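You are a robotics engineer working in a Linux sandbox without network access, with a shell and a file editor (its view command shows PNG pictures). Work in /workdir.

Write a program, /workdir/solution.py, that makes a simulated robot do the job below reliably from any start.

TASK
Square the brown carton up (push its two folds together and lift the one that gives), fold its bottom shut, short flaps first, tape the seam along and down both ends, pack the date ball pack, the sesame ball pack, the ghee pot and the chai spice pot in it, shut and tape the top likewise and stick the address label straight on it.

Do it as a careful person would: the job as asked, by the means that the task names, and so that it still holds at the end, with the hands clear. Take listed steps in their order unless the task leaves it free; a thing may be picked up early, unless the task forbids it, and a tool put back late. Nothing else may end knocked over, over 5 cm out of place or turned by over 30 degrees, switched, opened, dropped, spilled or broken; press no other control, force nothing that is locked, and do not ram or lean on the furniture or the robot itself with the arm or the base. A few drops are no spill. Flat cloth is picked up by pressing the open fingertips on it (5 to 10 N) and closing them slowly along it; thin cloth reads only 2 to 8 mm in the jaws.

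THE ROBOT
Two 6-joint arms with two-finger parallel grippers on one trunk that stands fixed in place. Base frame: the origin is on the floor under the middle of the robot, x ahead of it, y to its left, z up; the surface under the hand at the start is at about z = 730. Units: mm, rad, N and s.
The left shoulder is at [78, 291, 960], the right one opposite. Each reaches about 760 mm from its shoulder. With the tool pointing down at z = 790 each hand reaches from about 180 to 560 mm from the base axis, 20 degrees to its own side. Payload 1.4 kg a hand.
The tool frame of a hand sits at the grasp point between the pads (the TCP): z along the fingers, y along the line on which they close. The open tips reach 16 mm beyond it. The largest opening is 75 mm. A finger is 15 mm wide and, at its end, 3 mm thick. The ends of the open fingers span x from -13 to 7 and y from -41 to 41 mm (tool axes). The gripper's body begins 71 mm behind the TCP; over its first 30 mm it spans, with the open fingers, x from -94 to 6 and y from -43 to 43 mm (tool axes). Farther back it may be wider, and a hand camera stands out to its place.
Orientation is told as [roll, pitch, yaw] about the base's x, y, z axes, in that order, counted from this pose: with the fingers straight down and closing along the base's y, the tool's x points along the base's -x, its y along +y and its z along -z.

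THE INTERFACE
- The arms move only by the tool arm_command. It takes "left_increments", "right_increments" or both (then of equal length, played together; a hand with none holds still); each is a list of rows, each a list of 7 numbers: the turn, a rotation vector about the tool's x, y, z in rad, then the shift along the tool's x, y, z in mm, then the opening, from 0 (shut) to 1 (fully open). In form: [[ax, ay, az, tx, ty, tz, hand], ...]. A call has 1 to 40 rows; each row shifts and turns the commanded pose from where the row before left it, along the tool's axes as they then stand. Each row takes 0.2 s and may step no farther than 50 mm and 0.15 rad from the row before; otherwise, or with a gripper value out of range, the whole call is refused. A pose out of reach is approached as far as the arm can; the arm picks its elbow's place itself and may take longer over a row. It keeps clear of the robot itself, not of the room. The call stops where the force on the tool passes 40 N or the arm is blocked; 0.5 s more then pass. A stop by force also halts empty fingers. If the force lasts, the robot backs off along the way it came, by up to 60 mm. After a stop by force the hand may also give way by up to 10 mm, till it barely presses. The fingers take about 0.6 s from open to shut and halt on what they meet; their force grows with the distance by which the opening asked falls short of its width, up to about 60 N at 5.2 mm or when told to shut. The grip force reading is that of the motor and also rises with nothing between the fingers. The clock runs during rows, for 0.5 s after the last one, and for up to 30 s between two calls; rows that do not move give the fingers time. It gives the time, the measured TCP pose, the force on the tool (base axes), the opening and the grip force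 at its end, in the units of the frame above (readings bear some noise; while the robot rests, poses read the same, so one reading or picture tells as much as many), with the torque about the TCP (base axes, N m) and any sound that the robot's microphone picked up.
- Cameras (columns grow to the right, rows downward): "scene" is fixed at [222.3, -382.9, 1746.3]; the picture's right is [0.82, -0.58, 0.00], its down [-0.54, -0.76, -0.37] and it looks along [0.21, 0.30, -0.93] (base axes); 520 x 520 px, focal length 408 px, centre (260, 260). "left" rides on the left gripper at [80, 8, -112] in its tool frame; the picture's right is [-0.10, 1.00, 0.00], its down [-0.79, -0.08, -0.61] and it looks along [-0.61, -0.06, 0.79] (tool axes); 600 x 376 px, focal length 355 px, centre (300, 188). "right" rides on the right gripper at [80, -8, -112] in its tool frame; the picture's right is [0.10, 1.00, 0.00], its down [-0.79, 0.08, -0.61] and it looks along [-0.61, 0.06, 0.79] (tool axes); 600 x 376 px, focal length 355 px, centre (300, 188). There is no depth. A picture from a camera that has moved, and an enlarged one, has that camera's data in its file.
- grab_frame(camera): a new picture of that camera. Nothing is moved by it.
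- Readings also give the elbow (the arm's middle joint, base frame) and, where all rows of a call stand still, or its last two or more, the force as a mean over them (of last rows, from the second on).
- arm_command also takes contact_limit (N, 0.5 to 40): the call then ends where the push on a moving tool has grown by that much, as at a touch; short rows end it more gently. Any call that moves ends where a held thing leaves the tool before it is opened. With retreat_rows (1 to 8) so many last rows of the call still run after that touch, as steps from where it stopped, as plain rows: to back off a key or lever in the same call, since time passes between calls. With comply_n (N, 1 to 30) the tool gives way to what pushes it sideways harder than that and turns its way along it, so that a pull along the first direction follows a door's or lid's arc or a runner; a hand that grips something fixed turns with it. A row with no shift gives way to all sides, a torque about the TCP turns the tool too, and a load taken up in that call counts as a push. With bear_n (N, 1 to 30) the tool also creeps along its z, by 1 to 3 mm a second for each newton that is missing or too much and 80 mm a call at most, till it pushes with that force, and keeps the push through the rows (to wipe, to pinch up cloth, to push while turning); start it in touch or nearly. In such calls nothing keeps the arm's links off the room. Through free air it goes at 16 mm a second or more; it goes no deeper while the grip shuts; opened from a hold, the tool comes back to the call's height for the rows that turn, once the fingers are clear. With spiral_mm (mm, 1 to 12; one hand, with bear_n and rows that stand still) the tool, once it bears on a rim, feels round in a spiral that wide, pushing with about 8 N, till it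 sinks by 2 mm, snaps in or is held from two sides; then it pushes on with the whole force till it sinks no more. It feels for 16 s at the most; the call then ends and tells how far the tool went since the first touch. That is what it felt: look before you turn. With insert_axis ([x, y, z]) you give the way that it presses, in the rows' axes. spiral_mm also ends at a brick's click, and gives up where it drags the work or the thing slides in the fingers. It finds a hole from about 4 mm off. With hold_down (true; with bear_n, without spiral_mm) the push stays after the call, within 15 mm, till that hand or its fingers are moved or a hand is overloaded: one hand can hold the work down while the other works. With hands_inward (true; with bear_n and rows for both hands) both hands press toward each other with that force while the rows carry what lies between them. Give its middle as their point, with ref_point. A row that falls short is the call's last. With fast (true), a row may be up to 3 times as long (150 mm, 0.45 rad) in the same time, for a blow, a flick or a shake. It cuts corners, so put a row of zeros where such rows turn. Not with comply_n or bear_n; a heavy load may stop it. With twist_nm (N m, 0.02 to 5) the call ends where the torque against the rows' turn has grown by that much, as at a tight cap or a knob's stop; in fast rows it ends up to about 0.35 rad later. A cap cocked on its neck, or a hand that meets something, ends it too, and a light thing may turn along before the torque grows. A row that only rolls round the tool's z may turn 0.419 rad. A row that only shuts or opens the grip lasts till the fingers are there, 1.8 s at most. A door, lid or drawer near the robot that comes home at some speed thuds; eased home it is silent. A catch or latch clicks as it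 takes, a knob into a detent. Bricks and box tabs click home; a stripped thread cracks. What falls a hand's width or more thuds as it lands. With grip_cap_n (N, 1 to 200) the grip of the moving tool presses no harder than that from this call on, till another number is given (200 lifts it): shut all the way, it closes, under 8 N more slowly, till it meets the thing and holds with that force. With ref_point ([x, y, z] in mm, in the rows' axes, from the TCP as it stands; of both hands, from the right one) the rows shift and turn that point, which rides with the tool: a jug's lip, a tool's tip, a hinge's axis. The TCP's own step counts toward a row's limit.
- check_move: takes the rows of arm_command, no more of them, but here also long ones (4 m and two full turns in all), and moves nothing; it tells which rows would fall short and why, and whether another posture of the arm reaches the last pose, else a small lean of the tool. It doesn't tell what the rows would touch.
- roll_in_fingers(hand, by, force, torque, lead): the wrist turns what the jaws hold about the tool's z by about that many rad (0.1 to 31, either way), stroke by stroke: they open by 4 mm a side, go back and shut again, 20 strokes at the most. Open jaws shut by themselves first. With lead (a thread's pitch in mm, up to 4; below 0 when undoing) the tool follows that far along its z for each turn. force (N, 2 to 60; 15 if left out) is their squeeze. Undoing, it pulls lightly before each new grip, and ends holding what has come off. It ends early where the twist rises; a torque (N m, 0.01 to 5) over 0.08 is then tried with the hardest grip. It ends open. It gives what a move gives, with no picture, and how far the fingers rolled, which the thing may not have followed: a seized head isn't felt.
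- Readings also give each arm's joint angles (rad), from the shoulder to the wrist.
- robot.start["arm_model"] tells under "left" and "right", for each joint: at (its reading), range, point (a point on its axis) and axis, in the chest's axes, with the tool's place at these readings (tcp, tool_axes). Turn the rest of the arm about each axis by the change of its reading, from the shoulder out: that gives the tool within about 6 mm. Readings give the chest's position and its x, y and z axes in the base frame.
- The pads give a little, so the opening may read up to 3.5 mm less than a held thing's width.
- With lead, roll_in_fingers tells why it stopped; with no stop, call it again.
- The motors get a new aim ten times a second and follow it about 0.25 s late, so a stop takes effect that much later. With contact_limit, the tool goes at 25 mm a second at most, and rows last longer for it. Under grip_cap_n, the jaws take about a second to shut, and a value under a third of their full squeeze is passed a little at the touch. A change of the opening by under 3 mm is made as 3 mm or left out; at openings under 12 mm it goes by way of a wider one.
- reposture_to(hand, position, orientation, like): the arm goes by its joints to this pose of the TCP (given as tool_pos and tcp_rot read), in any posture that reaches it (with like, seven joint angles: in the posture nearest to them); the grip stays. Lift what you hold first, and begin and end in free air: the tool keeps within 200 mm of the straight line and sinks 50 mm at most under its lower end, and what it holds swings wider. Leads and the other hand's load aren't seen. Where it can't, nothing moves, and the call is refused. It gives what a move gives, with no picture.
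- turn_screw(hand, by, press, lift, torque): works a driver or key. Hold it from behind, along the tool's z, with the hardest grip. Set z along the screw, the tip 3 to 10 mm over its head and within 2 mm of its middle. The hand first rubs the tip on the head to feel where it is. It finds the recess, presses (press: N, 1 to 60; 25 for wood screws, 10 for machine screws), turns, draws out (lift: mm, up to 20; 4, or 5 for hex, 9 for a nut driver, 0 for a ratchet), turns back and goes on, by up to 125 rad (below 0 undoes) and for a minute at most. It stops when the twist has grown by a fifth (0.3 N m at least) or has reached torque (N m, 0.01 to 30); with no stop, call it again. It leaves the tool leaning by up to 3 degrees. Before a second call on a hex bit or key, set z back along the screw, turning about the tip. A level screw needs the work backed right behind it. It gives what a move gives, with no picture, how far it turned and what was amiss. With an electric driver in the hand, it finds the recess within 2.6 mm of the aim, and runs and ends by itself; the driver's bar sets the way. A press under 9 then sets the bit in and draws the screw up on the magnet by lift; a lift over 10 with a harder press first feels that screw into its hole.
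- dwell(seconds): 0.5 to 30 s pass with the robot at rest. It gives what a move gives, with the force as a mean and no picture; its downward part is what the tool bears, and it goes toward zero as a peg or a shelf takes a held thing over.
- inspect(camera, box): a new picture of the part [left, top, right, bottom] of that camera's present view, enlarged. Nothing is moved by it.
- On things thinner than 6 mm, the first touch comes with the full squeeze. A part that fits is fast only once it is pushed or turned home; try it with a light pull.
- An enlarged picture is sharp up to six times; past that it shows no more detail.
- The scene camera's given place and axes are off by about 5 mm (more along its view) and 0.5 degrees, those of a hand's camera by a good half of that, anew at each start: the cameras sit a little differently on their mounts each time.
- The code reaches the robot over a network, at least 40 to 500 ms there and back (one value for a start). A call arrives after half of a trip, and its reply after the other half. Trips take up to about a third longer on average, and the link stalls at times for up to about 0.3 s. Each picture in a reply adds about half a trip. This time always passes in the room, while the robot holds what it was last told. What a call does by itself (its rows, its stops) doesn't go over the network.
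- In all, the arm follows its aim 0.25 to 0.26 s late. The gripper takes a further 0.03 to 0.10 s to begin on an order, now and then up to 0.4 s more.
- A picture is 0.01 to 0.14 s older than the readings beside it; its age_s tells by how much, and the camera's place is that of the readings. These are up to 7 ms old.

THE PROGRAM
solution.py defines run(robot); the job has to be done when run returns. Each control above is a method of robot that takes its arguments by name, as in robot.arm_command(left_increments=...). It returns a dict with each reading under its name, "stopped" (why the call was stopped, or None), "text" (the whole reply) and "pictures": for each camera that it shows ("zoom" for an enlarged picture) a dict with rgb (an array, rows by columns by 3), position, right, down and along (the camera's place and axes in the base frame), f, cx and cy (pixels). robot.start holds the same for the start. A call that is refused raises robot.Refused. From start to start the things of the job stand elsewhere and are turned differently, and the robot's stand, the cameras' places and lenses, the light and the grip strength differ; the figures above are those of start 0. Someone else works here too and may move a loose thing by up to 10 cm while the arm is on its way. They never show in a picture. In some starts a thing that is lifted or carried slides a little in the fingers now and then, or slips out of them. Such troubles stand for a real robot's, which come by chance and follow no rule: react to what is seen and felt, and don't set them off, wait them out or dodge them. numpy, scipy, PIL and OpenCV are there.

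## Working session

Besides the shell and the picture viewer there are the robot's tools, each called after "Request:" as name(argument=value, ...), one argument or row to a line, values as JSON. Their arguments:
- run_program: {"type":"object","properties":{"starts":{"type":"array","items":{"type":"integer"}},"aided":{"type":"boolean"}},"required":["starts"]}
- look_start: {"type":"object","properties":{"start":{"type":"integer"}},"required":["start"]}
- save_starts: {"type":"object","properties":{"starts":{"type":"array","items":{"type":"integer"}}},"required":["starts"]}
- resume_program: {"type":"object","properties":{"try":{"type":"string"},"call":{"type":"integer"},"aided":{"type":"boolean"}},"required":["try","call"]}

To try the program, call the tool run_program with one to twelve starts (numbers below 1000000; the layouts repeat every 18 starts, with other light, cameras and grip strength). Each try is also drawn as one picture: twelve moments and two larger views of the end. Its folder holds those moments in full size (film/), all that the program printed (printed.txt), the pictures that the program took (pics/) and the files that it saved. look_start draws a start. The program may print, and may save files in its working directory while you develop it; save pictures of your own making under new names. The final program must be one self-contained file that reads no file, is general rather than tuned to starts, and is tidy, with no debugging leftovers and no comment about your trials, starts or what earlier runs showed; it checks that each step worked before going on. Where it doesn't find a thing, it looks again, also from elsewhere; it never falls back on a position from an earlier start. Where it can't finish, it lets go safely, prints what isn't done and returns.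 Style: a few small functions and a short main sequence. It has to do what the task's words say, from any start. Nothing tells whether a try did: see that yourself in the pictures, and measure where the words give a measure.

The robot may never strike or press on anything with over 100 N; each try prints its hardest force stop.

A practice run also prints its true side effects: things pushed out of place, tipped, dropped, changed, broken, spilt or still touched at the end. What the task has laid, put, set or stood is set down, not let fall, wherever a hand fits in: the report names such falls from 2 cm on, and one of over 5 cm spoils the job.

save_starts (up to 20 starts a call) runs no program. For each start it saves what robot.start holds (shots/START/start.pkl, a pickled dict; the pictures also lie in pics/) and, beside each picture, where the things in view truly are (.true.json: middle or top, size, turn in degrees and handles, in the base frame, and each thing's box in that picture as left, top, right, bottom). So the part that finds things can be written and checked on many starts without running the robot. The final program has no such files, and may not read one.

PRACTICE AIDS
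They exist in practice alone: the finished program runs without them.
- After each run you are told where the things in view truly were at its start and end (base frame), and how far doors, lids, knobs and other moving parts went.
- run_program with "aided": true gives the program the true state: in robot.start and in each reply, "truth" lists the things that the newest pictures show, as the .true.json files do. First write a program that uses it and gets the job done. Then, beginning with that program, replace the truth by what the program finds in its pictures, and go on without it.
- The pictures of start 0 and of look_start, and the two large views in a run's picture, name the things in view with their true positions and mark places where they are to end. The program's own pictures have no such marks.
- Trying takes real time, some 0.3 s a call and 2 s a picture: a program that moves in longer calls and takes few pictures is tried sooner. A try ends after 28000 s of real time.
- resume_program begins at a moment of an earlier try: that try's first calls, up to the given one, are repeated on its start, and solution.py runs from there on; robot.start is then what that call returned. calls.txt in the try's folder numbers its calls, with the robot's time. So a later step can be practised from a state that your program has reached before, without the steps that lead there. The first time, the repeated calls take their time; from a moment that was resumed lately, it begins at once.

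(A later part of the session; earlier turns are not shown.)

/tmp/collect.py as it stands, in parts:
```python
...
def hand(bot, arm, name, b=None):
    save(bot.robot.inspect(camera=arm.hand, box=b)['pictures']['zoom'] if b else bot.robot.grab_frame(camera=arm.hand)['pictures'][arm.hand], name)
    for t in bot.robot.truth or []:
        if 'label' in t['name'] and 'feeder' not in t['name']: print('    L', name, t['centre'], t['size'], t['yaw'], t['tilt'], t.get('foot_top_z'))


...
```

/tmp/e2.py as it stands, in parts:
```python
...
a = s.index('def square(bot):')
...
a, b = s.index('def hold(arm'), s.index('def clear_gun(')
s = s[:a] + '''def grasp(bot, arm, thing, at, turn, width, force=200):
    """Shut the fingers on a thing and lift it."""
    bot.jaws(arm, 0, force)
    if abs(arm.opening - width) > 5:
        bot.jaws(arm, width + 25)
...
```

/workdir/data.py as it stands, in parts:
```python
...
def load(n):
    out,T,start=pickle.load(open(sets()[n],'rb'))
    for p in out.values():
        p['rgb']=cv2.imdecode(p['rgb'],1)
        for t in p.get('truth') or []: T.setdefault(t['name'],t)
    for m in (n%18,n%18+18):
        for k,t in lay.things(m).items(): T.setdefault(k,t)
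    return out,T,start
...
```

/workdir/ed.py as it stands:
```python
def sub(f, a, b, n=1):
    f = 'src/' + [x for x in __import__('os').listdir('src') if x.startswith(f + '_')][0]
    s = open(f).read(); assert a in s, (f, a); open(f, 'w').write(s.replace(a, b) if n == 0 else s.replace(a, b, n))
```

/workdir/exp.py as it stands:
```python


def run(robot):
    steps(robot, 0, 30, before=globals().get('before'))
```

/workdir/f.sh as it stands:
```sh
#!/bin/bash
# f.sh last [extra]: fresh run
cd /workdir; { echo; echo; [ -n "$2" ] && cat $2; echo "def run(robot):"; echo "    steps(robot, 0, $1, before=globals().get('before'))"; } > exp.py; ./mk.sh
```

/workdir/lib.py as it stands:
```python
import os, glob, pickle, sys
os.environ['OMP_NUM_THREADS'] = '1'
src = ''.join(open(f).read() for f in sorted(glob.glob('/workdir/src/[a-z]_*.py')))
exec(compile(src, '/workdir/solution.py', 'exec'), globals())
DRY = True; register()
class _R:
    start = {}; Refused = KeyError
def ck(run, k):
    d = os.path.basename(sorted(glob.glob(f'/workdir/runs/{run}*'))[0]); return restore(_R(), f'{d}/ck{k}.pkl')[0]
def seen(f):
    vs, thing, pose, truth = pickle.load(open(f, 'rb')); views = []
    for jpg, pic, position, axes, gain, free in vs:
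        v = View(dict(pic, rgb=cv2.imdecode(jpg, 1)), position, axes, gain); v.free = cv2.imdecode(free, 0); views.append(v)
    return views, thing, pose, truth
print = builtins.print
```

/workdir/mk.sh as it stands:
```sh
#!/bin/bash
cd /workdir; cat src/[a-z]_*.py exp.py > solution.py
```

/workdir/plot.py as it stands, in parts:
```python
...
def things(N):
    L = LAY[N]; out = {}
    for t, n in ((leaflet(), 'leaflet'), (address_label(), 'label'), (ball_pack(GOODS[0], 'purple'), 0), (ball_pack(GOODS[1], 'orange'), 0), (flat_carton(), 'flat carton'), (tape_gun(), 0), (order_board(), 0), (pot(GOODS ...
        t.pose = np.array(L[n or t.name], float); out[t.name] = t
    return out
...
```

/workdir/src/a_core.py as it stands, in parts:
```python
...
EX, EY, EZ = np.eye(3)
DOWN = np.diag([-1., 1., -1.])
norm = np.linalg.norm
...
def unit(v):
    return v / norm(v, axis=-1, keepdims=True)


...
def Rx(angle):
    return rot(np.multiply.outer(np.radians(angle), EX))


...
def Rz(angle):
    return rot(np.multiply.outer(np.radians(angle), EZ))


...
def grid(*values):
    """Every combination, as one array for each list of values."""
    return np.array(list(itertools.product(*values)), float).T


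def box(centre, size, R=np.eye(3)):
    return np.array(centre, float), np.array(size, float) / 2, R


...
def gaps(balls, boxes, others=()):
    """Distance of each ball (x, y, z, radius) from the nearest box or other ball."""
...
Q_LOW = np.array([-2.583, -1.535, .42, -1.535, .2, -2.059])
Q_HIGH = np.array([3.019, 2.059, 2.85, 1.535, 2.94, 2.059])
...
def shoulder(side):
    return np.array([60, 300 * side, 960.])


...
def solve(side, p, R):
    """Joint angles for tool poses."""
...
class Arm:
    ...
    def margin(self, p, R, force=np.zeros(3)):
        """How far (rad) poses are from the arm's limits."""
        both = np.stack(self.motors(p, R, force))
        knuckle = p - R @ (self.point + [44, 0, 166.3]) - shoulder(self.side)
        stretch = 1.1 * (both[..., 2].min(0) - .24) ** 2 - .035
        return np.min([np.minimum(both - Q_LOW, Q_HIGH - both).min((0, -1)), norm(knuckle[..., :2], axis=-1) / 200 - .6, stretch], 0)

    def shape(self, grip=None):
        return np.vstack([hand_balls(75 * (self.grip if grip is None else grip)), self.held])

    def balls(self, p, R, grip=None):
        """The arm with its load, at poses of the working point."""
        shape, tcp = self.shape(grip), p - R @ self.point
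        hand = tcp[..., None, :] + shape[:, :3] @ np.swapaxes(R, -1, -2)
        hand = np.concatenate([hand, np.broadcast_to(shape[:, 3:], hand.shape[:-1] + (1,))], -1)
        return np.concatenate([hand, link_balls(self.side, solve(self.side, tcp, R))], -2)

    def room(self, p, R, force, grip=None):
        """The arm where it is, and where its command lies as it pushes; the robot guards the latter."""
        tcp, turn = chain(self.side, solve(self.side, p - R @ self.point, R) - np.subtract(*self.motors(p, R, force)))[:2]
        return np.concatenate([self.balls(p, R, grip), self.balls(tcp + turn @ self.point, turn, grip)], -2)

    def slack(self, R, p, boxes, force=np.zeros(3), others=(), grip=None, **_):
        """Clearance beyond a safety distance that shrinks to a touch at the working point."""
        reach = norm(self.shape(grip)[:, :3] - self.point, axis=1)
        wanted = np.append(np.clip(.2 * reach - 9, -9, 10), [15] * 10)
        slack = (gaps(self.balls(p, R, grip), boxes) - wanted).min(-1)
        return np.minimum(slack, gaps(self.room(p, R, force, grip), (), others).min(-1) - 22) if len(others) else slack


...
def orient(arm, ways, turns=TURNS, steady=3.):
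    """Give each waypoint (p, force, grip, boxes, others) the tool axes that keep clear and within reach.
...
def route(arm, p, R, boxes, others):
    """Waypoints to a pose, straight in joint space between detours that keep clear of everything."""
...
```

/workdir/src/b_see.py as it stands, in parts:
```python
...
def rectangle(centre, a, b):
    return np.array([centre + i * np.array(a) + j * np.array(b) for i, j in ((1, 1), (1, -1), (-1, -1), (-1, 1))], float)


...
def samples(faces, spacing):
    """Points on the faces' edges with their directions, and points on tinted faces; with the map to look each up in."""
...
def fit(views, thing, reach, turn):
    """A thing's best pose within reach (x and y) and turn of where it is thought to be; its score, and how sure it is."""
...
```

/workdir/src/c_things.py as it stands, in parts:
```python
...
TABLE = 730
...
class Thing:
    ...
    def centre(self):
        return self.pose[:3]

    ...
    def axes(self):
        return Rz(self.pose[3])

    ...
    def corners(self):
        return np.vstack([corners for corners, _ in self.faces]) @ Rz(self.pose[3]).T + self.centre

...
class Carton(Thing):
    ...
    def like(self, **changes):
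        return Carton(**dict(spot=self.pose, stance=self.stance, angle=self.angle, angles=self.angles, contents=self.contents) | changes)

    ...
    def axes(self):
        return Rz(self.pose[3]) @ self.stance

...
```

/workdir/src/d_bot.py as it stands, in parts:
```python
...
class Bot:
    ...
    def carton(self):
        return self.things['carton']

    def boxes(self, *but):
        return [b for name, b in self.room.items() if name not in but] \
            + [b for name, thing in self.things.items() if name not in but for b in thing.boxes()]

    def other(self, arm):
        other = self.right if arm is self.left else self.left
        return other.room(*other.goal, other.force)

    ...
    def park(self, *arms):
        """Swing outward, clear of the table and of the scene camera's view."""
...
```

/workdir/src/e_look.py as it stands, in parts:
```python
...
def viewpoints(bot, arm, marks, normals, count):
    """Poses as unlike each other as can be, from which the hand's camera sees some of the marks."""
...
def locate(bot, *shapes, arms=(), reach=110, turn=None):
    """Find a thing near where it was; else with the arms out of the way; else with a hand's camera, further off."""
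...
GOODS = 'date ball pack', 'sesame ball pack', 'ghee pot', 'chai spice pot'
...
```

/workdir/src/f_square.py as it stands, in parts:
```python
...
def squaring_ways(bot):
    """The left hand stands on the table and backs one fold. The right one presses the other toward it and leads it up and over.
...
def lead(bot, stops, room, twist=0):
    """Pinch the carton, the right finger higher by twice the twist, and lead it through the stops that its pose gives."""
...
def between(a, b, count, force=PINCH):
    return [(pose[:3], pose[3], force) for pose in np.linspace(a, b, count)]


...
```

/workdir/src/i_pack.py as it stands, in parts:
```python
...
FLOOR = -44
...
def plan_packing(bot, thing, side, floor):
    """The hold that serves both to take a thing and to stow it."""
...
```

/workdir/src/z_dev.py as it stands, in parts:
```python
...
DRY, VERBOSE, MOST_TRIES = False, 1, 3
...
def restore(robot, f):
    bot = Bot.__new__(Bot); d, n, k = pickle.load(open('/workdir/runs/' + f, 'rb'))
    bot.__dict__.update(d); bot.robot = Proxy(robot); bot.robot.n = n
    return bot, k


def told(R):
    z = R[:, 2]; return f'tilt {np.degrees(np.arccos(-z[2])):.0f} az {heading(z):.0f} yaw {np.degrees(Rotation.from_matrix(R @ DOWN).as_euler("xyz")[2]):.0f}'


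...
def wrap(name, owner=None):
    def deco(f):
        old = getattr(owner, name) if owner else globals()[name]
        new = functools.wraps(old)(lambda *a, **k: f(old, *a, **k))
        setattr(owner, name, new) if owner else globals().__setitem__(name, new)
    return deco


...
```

```bash
cd /workdir && cat > m4.py <<'E'
from lib import *
d='runs/100_start213'
bot=ck('100_start213',0)
for n in (3,4,5,6):
    _,t,pose,_=pickle.load(open(f'{d}/see{n}.pkl','rb')); t.pose=pose; bot.things[t.name]=t
bot.room['low'] = box((600, 0, 760), (800, 1400, 60))
for arm in bot.arms:
    turn = Rz(6 if arm.side > 0 else -112); arm.goal=(shoulder(arm.side) + turn @ [245, 0, 10], turn@DOWN)
tops = [bot.things[name].corners()[-4:] for name in ('leaflet', 'label', *GOODS[:2])]
marks=[]
for k,c in enumerate(tops):
    a_,b_=c[0]-c[3],c[0]-c[1]; n=unit(np.cross(a_,b_)); n*=np.sign(n@(bot.scene['position']-c.mean(0)))
    marks+=[(c.mean(0)+a*a_+b*b_,n) for a in np.linspace(-.36,.36,5) for b in (np.linspace(-.36,.33,4) if k==0 else [0])]
arm=bot.left; arm.grip=0
for i,(p,R) in enumerate(viewpoints(bot,arm,*map(np.array,zip(*marks)),14)):
    ways=route(arm,p,R,bot.boxes(),bot.other(arm)+[0,0,0,25]); arm.goal=(p,R)
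    for w in ways:
        if norm(w['p']-[259,258,880])<45:
            q=solve(1,w['p']-w['R']@arm.point,w['R']); B=arm.balls(w['p'],w['R']); hb=B[:-10]; lb=B[-10:]
            base=np.array([[60,300,z,45] for z in (900,930,960)])
            print(i,w['p'],told(w['R']),np.round(q,2),'hand-upper',gaps(hb,(),lb[:3]).min().round(),'hand-fore',gaps(hb,(),lb[3:6]).min().round(),'hand-base',gaps(hb,(),base).min().round(), hb[gaps(hb,(),base).argmin()],'stand',gaps(B,[bot.room['stand']]).min().round(), 'cam', hb[-5], 'wrist', lb[-4:,:3].round().tolist())
E
python3 m4.py; grep -rh "robot's body" runs/09[3-9]*/log.txt runs/100*/log.txt | wc -l
```

```text
11 [290.6 278.4 875.5] tilt 26 az -9 yaw -57 [ 0.2 -0.4  2.6  0.6  1.6 -0.7] hand-upper 87.0 hand-fore 62.0 hand-base 73.0 [185.5 360.  970.7  22. ] stand 63.0 cam [185.5 360.  970.7  22. ] wrist [[203.0, 265.0, 1119.0], [218.0, 261.0, 1086.0], [234.0, 257.0, 1052.0], [260.0, 251.0, 1065.0]]
11 [274.9 270.1 875.9] tilt 23 az -13 yaw -41 [ 0.2 -0.4  2.5  0.6  1.6 -0.5] hand-upper 57.0 hand-fore 59.0 hand-base 39.0 [158.4 337.4 969.1  22. ] stand 57.0 cam [158.4 337.4 969.1  22. ] wrist [[206.0, 267.0, 1126.0], [220.0, 264.0, 1092.0], [234.0, 261.0, 1058.0], [261.0, 255.0, 1070.0]]
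11 [260.6 259.7 879.1] tilt 21 az -18 yaw -24 [ 0.2 -0.4  2.5  0.7  1.5 -0.2] hand-upper 30.0 hand-fore 57.0 hand-base 12.0 [136.9 308.7 974.3  22. ] stand 62.0 cam [136.9 308.7 974.3  22. ] wrist [[209.0, 270.0, 1133.0], [222.0, 267.0, 1099.0], [235.0, 264.0, 1064.0], [262.0, 259.0, 1075.0]]
11 [248.6 247.8 885. ] tilt 19 az -25 yaw -7 [ 0.2 -0.4  2.5  0.8  1.5  0.1] hand-upper 16.0 hand-fore 55.0 hand-base 5.0 [123.  276.3 986.   22. ] stand 74.0 cam [123.  276.3 986.   22. ] wrist [[212.0, 272.0, 1141.0], [223.0, 270.0, 1105.0], [234.0, 268.0, 1070.0], [263.0, 263.0, 1080.0]]
11 [239.2 235.5 893.3] tilt 17 az -34 yaw 10 [ 0.2 -0.4  2.5  0.8  1.4  0.3] hand-upper 23.0 hand-fore 52.0 hand-base 25.0 [ 118.3  243.  1003.4   22. ] stand 69.0 cam [ 118.3  243.  1003.4   22. ] wrist [[214.0, 275.0, 1148.0], [224.0, 273.0, 1112.0], [234.0, 272.0, 1077.0], [263.0, 267.0, 1085.0]]
5
```

```bash
cd /workdir && cat > m5.py <<'E'
from lib import *
import sys
for run,k in (('100_start203',12),('100_start208',12),('100_start208',13),('100_start202',12),('100_start210',12),('100_start213',12),('100_start214',12),('099_start197',12),('099_start197',15),('099_start186',12),('099_start188',12),('099_start191',12)):
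    bot=ck(run,k); name=GOODS[{12:0,13:1,15:2,16:3}[k]]; thing=bot.things[name]
    bot.things['carton']=bot.carton.like(spot=bot.bay)
    take,stow,(at,turn)=plan_packing(bot,thing,1,FLOOR+38*(k>13)); left=bot.left
    o=f'{run[-3:]} {k} {np.round(thing.pose)} '
    w=take[-1]; L=thing.axes.T@w['R']@turn.T
    print(o, 'tilt', round(np.degrees(np.arcsin(turn[0,2]))), 'lean/skew', np.round(Rotation.from_matrix(L).as_euler('ZXZ' if 0 else 'ZYX',degrees=True)), told(w['R']), [(round(float(left.margin(w['p'],w['R'])),2), round(float(left.slack(**w))), round(float(gaps(left.balls(w['p'],w['R'],w['grip']),thing.boxes()).min()))) for w in take])
E
python3 m5.py
```

```text
203 12 [ 677.  160.  761. -116.]  tilt 39 lean/skew [173.  -3. -24.] tilt 48 az 32 yaw 76 [(0.16, 38, 25), (0.24, 1, 1)]
208 12 [609. 236. 761.  75.]  tilt 39 lean/skew [ 0.  0. -8.] tilt 40 az 65 yaw 81 [(0.17, 39, 34), (0.3, 18, 8)]
208 13 [ 527.  259.  761. -105.]  tilt 39 lean/skew [180.   0.   0.] tilt 39 az 75 yaw 75 [(0.57, 50, 39), (0.62, 22, 10)]
202 12 [ 317.  219.  761. -112.]  tilt 39 lean/skew [180.   0.   0.] tilt 39 az 68 yaw 68 [(0.41, 50, 39), (0.41, 23, 10)]
210 12 [542. 319. 761. -17.]  tilt 39 lean/skew [-0.  0.  0.] tilt 39 az -17 yaw -17 [(1.15, 51, 39), (1.17, 25, 10)]
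213 12 [398. 290. 761.  41.]  tilt 39 lean/skew [-0.  0. -0.] tilt 39 az 41 yaw 41 [(0.62, 50, 39), (0.56, 23, 10)]
214 12 [406. 162. 761.  24.]  tilt 39 lean/skew [ 0.  0. -0.] tilt 39 az 24 yaw 24 [(0.76, 50, 39), (0.71, 24, 10)]
197 12 [348. 178. 761.  40.]  tilt 39 lean/skew [0. 0. 0.] tilt 39 az 40 yaw 40 [(0.63, 49, 39), (0.56, 23, 10)]
197 15 [427.  10. 763.   0.]  tilt 15 lean/skew [-45.   0.   0.] tilt 15 az -45 yaw -45 [(0.75, 2, 39), (0.93, 2, 0)]
186 12 [460. 229. 761. -11.]  tilt 46 lean/skew [-0.  0. -0.] tilt 46 az -11 yaw -11 [(0.66, 49, 38), (0.62, 21, 10)]
188 12 [411. 142. 761.  27.]  tilt 39 lean/skew [-0.  0.  0.] tilt 39 az 27 yaw 27 [(0.79, 50, 39), (0.79, 23, 10)]
191 12 [ 250.  169.  761. -109.]  tilt 46 lean/skew [ 0.  0. -0.] tilt 46 az -109 yaw -109 [(0.33, 22, 38), (0.26, 12, 10)]
```

```bash
cd /workdir && cat > e1.py <<'E'
from ed import sub
sub('a', """        knuckle = p - R @ (self.point + [44, 0, 166.3]) - shoulder(self.side)
        stretch = 1.1 * (both[..., 2].min(0) - .24) ** 2 - .035
        return np.min([np.minimum(both - Q_LOW, Q_HIGH - both).min((0, -1)), norm(knuckle[..., :2], axis=-1) / 200 - .6, stretch], 0)""",
"""        off_shoulder = [norm((p + R @ (part - self.point) - shoulder(self.side))[..., :2], axis=-1) / 200 - .6 for part in (KNUCKLE, CAMERA)]
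        stretch = 1.1 * (both[..., 2].min(0) - .24) ** 2 - .035
        return np.min([np.minimum(both - Q_LOW, Q_HIGH - both).min((0, -1)), *off_shoulder, stretch], 0)""")
sub('a', "TIP = np.array([-3, 0, 16.])", "TIP, KNUCKLE, CAMERA = np.array([[-3, 0, 16], [-44, 0, -166.3], [88, 0, -120]])      # in the tool frame")
sub('a', "(88, 0, -120, 22)", "(*CAMERA, 22)")
sub('a', "knuckle = p - 166.3 * z - 44 * x - shoulder(side)", "knuckle = p + R @ KNUCKLE - shoulder(side)")
sub('e', """    pose, _, sure, shape = max(((*fit(bot.views, shape, reach, turn or shape.turn), shape) for shape in shapes), key=lambda found: found[1])
    if sure > 1:""", """    pose, score, sure, shape = max(((*fit(bot.views, shape, reach, turn or shape.turn), shape) for shape in shapes), key=lambda found: found[1])
    if norm(pose[:3] - shape.centre) > 25:
        unmoved = fit(bot.views, shape, 14, min(shape.turn, 6))
        if unmoved[1] > .8 * score and unmoved[2] > sure:
            pose, score, sure = unmoved
        elif arms and sure < 1.25:
            return False
    if sure > 1:""")
sub('e', """        if not there:
            locate(bot, thing)
""", """        if not there:
            bot.park()
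            locate(bot, thing)
""")
sub('f', """def best_spot(bot, half, yaws, cost, nearest=405):
    \"\"\"The spot (x, y, yaw) that leaves room around a carton of this half size and suits the left hand.\"\"\"
    x, y, yaw = grid(range(310, 500, 10), range(-330, -95, 10), yaws)
    centres = np.column_stack([x, y, TABLE + 0 * x])
    rim = samples([(rectangle(0 * EZ, half[0] * EX, half[1] * EY), None)], 40)[0] @ Rz(yaw).transpose(0, 2, 1) + centres[:, None]
    tight = sum(np.maximum(-gaps(np.dstack([rim + h * EZ, r + 0 * rim[..., 0]]), bot.boxes('carton', 'table')).min(1), 0)
                for h, r in ((6, 15), (70, 35)))
    cramped = 1.5 * np.maximum(nearest - x, 0) + 1000 * (x < nearest - 45)
    best = np.argmin(norm(centres - shoulder(1), axis=1) + cramped + 8 * tight + cost(centres, yaw))
    return np.array([x[best], y[best], yaw[best]])
""", """def crowding(bot, width, x, y, yaw):
    \"\"\"How far other things reach into the room that a carton of this width needs at these spots.\"\"\"
    rim = samples([(rectangle(0 * EZ, 114 * EX, width / 2 * EY), None)], 25)[0] @ Rz(yaw).transpose(0, 2, 1)
    return sum(np.maximum(r - gaps(np.dstack([rim[..., :2] + np.c_[x, y][:, None], 0 * rim[..., :2] + [TABLE + h, 0]]),
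                                   bot.boxes('carton', 'table')).min(1), 0) for h, r in ((6, 15), (70, 35)))


def best_spot(bot, width, yaws, cost, nearest=405):
    \"\"\"The spot (x, y, yaw) that leaves room around the carton and suits the left hand.\"\"\"
    x, y, yaw = grid(*SPOTS, yaws)
    centres = np.column_stack([x, y, TABLE + 0 * x])
    cramped = 1.5 * np.maximum(nearest - x, 0) + 1000 * (x < nearest - 45) + 8 * crowding(bot, width, x, y, yaw)
    best = np.argmin(norm(centres - shoulder(1), axis=1) + cramped + cost(centres, yaw))
    return np.array([x[best], y[best], yaw[best]])


def detour(bot, width, start, goal):
    \"\"\"The pose by way of which the carton slides to its goal without pushing anything.\"\"\"
    middle = (start + goal) / 2
    vias = np.vstack([middle, grid(*SPOTS, middle[2:3], middle[3:]).T])
    x, y, _, yaw = np.vstack([*np.linspace(start, vias, 6), *np.linspace(vias, goal, 6)]).T
    crowded = crowding(bot, width, x, y, yaw).reshape(12, -1)
    return vias[np.argmin(norm(vias - middle, axis=1) + 8 * np.maximum(crowded - crowded[[0, -1]].max(), 0).sum(0))]
""")
sub('f', "PINCH = 5\n", "PINCH = 5\nSPOTS = range(310, 500, 10), range(-330, -95, 10)          # where both hands reach the carton\n")
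sub('f', """    lead(bot, lambda carton: between(carton.pose, goal.pose, 3 + int(abs(spot[2] - carton.pose[3]) / 12), force), room, twist)
""", """
    def stops(carton):
        via, count = detour(bot, room[0], carton.pose, goal.pose), 2 + int(abs(spot[2] - carton.pose[3]) / 22)
        return between(carton.pose, via, count, force) + between(via, goal.pose, count, force)[1:]
    lead(bot, stops, room, twist)
""")
sub('f', "best_spot(bot, (114, 126),", "best_spot(bot, 252,")
sub('h', "best_spot(bot, (114, 79), range(120", "best_spot(bot, 158, range(120")
sub('h', "best_spot(bot, (114, 79), range(110", "best_spot(bot, 158, range(110")
sub('f', "reach=70, turn=20)", "reach=70 + 25 * bot.tries, turn=20)")
sub('i', """        take = [dict(p=thing.centre + axes @ at + h * EZ, turns=axes @ Rx(lean) @ Rz(skew) @ turn, cost=abs(lean) / 8 + abs(skew) / 4,
                     grip=(width + 20) / 75, boxes=bot.boxes(thing.name, 'board')) for h in (60, 0)]
        cost = orient(left, take, steady=50)
""", """        take = [dict(p=thing.centre + axes @ at + h * (axes @ Rx(lean))[..., 2], turns=axes @ Rx(lean) @ Rz(skew) @ turn,
                     cost=abs(lean) / 8 + abs(skew) / 4, grip=(width + 20) / 75, boxes=bot.boxes(thing.name, 'board')) for h in (60, 0)]
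        cost = orient(left, take, steady=50)
        for way in take:
            way['grip'] = min(way['grip'] + .45 * abs(way['R'][2, 1]) + .08 * bot.tries, 1)
""")
E
python3 e1.py && grep -n "def push_open" -A12 src/f_square.py | head -5
```

```text
75:def push_open(bot, higher):
76-    left, right = bot.arms
77-    plans = approach(bot, bot.carton, lambda: squaring_ways(bot))
78-    flat, along = bot.carton.angle == FLAT, -bot.carton.axes[:, 1]
79-    feel_table(bot, plans if flat else {left: plans[left]})
```

```bash
cd /workdir && cat > e1.py <<'E'
from ed import sub
sub('f', "(0, 1.5, -1.5, 0, 3)[bot.tries]", "(-.5, -2, 1, -.5, -3, 2.5)[bot.tries]")
sub('k', "for bot.tries in range(5):", "for bot.tries in range(6):")
sub('z', "DRY, VERBOSE, MOST_TRIES = False, 1, 3", "DRY, VERBOSE, MOST_TRIES = False, 1, 4")
E
python3 e1.py; cat > dry_hooks.py <<'E'
@wrap('detour')
def _(old, bot, width, a, b):
    r = old(bot, width, a, b)
    if norm(r - (a + b) / 2) > 1: print('  via', a, r, b)
    return r
E
(V=-1 python3 dry.py 0-21 16 1 > v/d17.txt 2>&1 &  V=-1 python3 dry.py 0-21 5 17 > v/d10.txt 2>&1; wait); cat v/d17.txt v/d10.txt | cut -c1-200
```

```text
=== layout 16
#2 square the carton up @19 t138 cpu 2 m -0.18r[ 235 -292  945] s 18 g 40 <<<
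#3 lay the tape gun ready @61 t168 cpu 1 m -0.13r[ 249 -292  963] s 999 g 52 <<<
  via [ 480. -230.  782.  128.] [ 400.  -260.   782.   124.5] [ 317. -127.  782.  121.]
#14 draw the packs clear of the flaps @376 t852 cpu 0 m 0.56 s -6l[ 369 -214  758] g 33 <<<
  via [ 317. -127.  782.  121.] [ 400. -260.  782.  126.] [ 483. -233.  782.  131.]
  label turn 0.0
  label turn 0.0
END 22 @ 660
station [ 480. -230.  128.] [ 320. -130.  124.] real 200 MB 174
=== layout 1
#2 square the carton up @19 t132 cpu 2 m -0.13r[ 230 -250  945] s 6 g 30 <<<
#3 lay the tape gun ready @61 t163 cpu 1 m -0.07r[ 237 -244  960] s 999 g 42 <<<
#14 draw the packs clear of the flaps @372 t822 cpu 0 m 0.15 s -6l[ 383 -271  758] g 33 <<<
  label turn 0.0
  label turn 0.0
END 22 @ 656
station [ 410. -240.  120.] [ 330. -190.  122.] real 205 MB 182
=== layout 5
#14 draw the packs clear of the flaps @343 t763 cpu 0 m 0.22 s -6l[ 523 -170  758] g 32 <<<
  label turn 0.0
  label turn 0.0
END 22 @ 614
station [ 450. -100.  136.] [ 450. -100.  136.] real 201 MB 178
=== layout 17
  via [ 440. -210.  782.  128.] [ 370. -170.  782.  128.] [327. -97. 782. 128.]
#14 draw the packs clear of the flaps @359 t818 cpu 0 m 0.52 s -6l[ 389 -177  758] g 31 <<<
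  via [327. -97. 782. 128.] [ 370. -170.  782.  128.] [ 443. -213.  782.  128.]
  label turn 0.0
  label turn 0.0
END 22 @ 644
station [ 440. -210.  128.] [ 330. -100.  128.] real 203 MB 184
```

```bash
cd /workdir && cat > e1.py <<'E'
from ed import sub
sub('f', "np.r_[max(tube.centre[0] - 140, 230), tube.centre[1] + 60, TABLE + 215]", "np.r_[np.maximum(tube.centre[:2] + [-140, 60], [235, -205]), TABLE + 215]")
E
python3 e1.py; (V=-1 python3 dry.py 0-3 16 1 3 7 11 14 > v/d17.txt 2>&1 &  V=-1 python3 dry.py 0-3 5 17 2 6 8 9 > v/d10.txt 2>&1; wait); cat v/d17.txt v/d10.txt | cut -c1-200 | grep -v -e END -e station; ./f.sh 30
```

```text
=== layout 16
=== layout 1
=== layout 3
#2 square the carton up @19 t134 cpu 1 m 0.03r[ 235 -205  945] s -20r[ 260 -472  748] g 24 <<<
=== layout 7
=== layout 11
=== layout 14
=== layout 5
=== layout 17
=== layout 2
=== layout 6
=== layout 8
=== layout 9
```

```bash
cd /workdir && cat > m6.py <<'E'
from lib import *
bot=restore(type('R',(),dict(start={},Refused=KeyError))(), '../../tmp/dry/3/ck2.pkl')[0]
plans=squaring_ways(bot); a=bot.right; print(bot.carton.pose)
for w in plans[a]:
    B=a.balls(w['p'],w['R'],w['grip']); g={n:gaps(B,[b]) for n,b in bot.room.items() if n!='table'}|{n:gaps(B,t.boxes()) for n,t in bot.things.items() if n!='carton'}
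    n=min(g,key=lambda n:g[n].min()); print(w['angle'],w['p'],told(w['R']),round(float(a.margin(w['p'],w['R'],w['force'])),2),n,g[n].min().round(),B[g[n].argmin()])
E
python3 m6.py; grep -h '^#2' runs/095_start3/log.txt
```

```text
[ 333.9 -289.5  740.   -22. ]
2 [ 260.1 -472.1  829.6] tilt 20 az 68 yaw -22 0.4 stand 53.0 [ 170.9 -466.   964.3   22. ]
2 [ 260.1 -472.1  747.6] tilt 20 az 68 yaw -22 0.4 stand -10.0 [ 170.9 -466.   882.3   22. ]
2 [ 262.8 -465.6  739.6] tilt 20 az 68 yaw -22 0.38 stand -8.0 [ 173.6 -459.5  874.3   22. ]
2 [ 265.8 -458.2  739.6] tilt 20 az 68 yaw -22 0.36 stand -5.0 [ 176.6 -452.1  874.3   22. ]
2 [ 267.3 -454.5  739.6] tilt 20 az 68 yaw -22 0.35 stand -4.0 [ 178.1 -448.4  874.3   22. ]
2 [ 267.3 -454.5  739.6] tilt 20 az 68 yaw -22 0.35 stand -4.0 [ 178.1 -448.4  874.3   22. ]
8 [ 267.8 -453.2  755.3] tilt 20 az 68 yaw -22 0.34 stand -3.0 [ 178.6 -447.1  889.9   22. ]
8 [ 267.8 -453.2  755.3] tilt 20 az 68 yaw -22 0.34 stand -3.0 [ 178.6 -447.1  889.9   22. ]
10 [ 268.1 -452.5  760.4] tilt 20 az 68 yaw -22 0.34 stand -2.0 [ 178.9 -446.3  895.1   22. ]
20 [ 270.6 -446.2  785.7] tilt 20 az 68 yaw -22 0.33 stand 15.0 [ 181.4 -440.1  920.3   22. ]
32 [ 275.8 -433.4  813.9] tilt 20 az 68 yaw -22 0.3 stand 42.0 [ 186.6 -427.3  948.5   22. ]
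45 [ 283.7 -413.8  840.5] tilt 15 az 68 yaw -22 0.25 stand 73.0 [ 198.9 -396.7  977.    22. ]
58 [ 293.6 -389.2  861.6] tilt 8 az 68 yaw -22 0.23 stand 91.0 [  89.1 -312.  1025.    44. ]
75 [ 308.9 -351.5  879.3] tilt 5 az -22 yaw -22 0.23 stand 92.0 [  85.8 -304.  1025.7   44. ]
86 [ 319.5 -325.2  884. ] tilt 5 az -22 yaw -22 0.3 stand 92.0 [  87.6 -301.7 1025.6   44. ]
95 [ 328.3 -303.4  883.8] tilt 5 az -22 yaw -22 0.37 stand 91.0 [  89.7 -299.7 1025.3   44. ]
105 [ 338.  -279.5  879.3] tilt 5 az -22 yaw -22 0.45 stand 91.0 [  92.5 -297.2 1024.8   44. ]
115 [ 347.2 -256.7  870.3] tilt 5 az -22 yaw -22 0.54 stand 90.0 [  95.7 -294.5 1024.    44. ]
125 [ 355.6 -235.7  857.3] tilt 5 az -22 yaw -22 0.62 stand 89.0 [  99.2 -291.6 1022.9   44. ]
130 [ 359.5 -226.1  849.3] tilt 5 az -22 yaw -22 0.62 stand 88.0 [ 100.9 -290.1 1022.2   44. ]
120 [ 351.5 -246.   864.3] tilt 5 az -22 yaw -22 0.58 stand 89.0 [  97.4 -293.  1023.5   44. ]
110 [ 342.6 -267.9  875.4] tilt 5 az -22 yaw -22 0.49 stand 90.0 [  94.1 -295.8 1024.4   44. ]
100 [ 333.2 -291.3  882.1] tilt 5 az -22 yaw -22 0.41 stand 91.0 [  91.  -298.4 1025.1   44. ]
90 [ 323.4 -315.5  884.4] tilt 5 az -22 yaw -22 0.33 stand 91.0 [  88.4 -300.8 1025.5   44. ]
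#2 square the carton up @112 t385 cpu 11 m 0.11 s -16r[ 265 -468  740] g 50 <<<
#20 stick the label on @1248 t2679 cpu 10 m 0.16 s 9 g 22 
#21 get the label straight @1316 t2679 cpu 1 m 9.00 s 999 g 999 
```

```bash
cd /workdir && (nohup sh -c 'for i in $(seq 400); do free -m | awk "/Mem/{print \$3}"; sleep 10; done' > v/mem.txt 2>&1 &)
```

```text
(no output)
```

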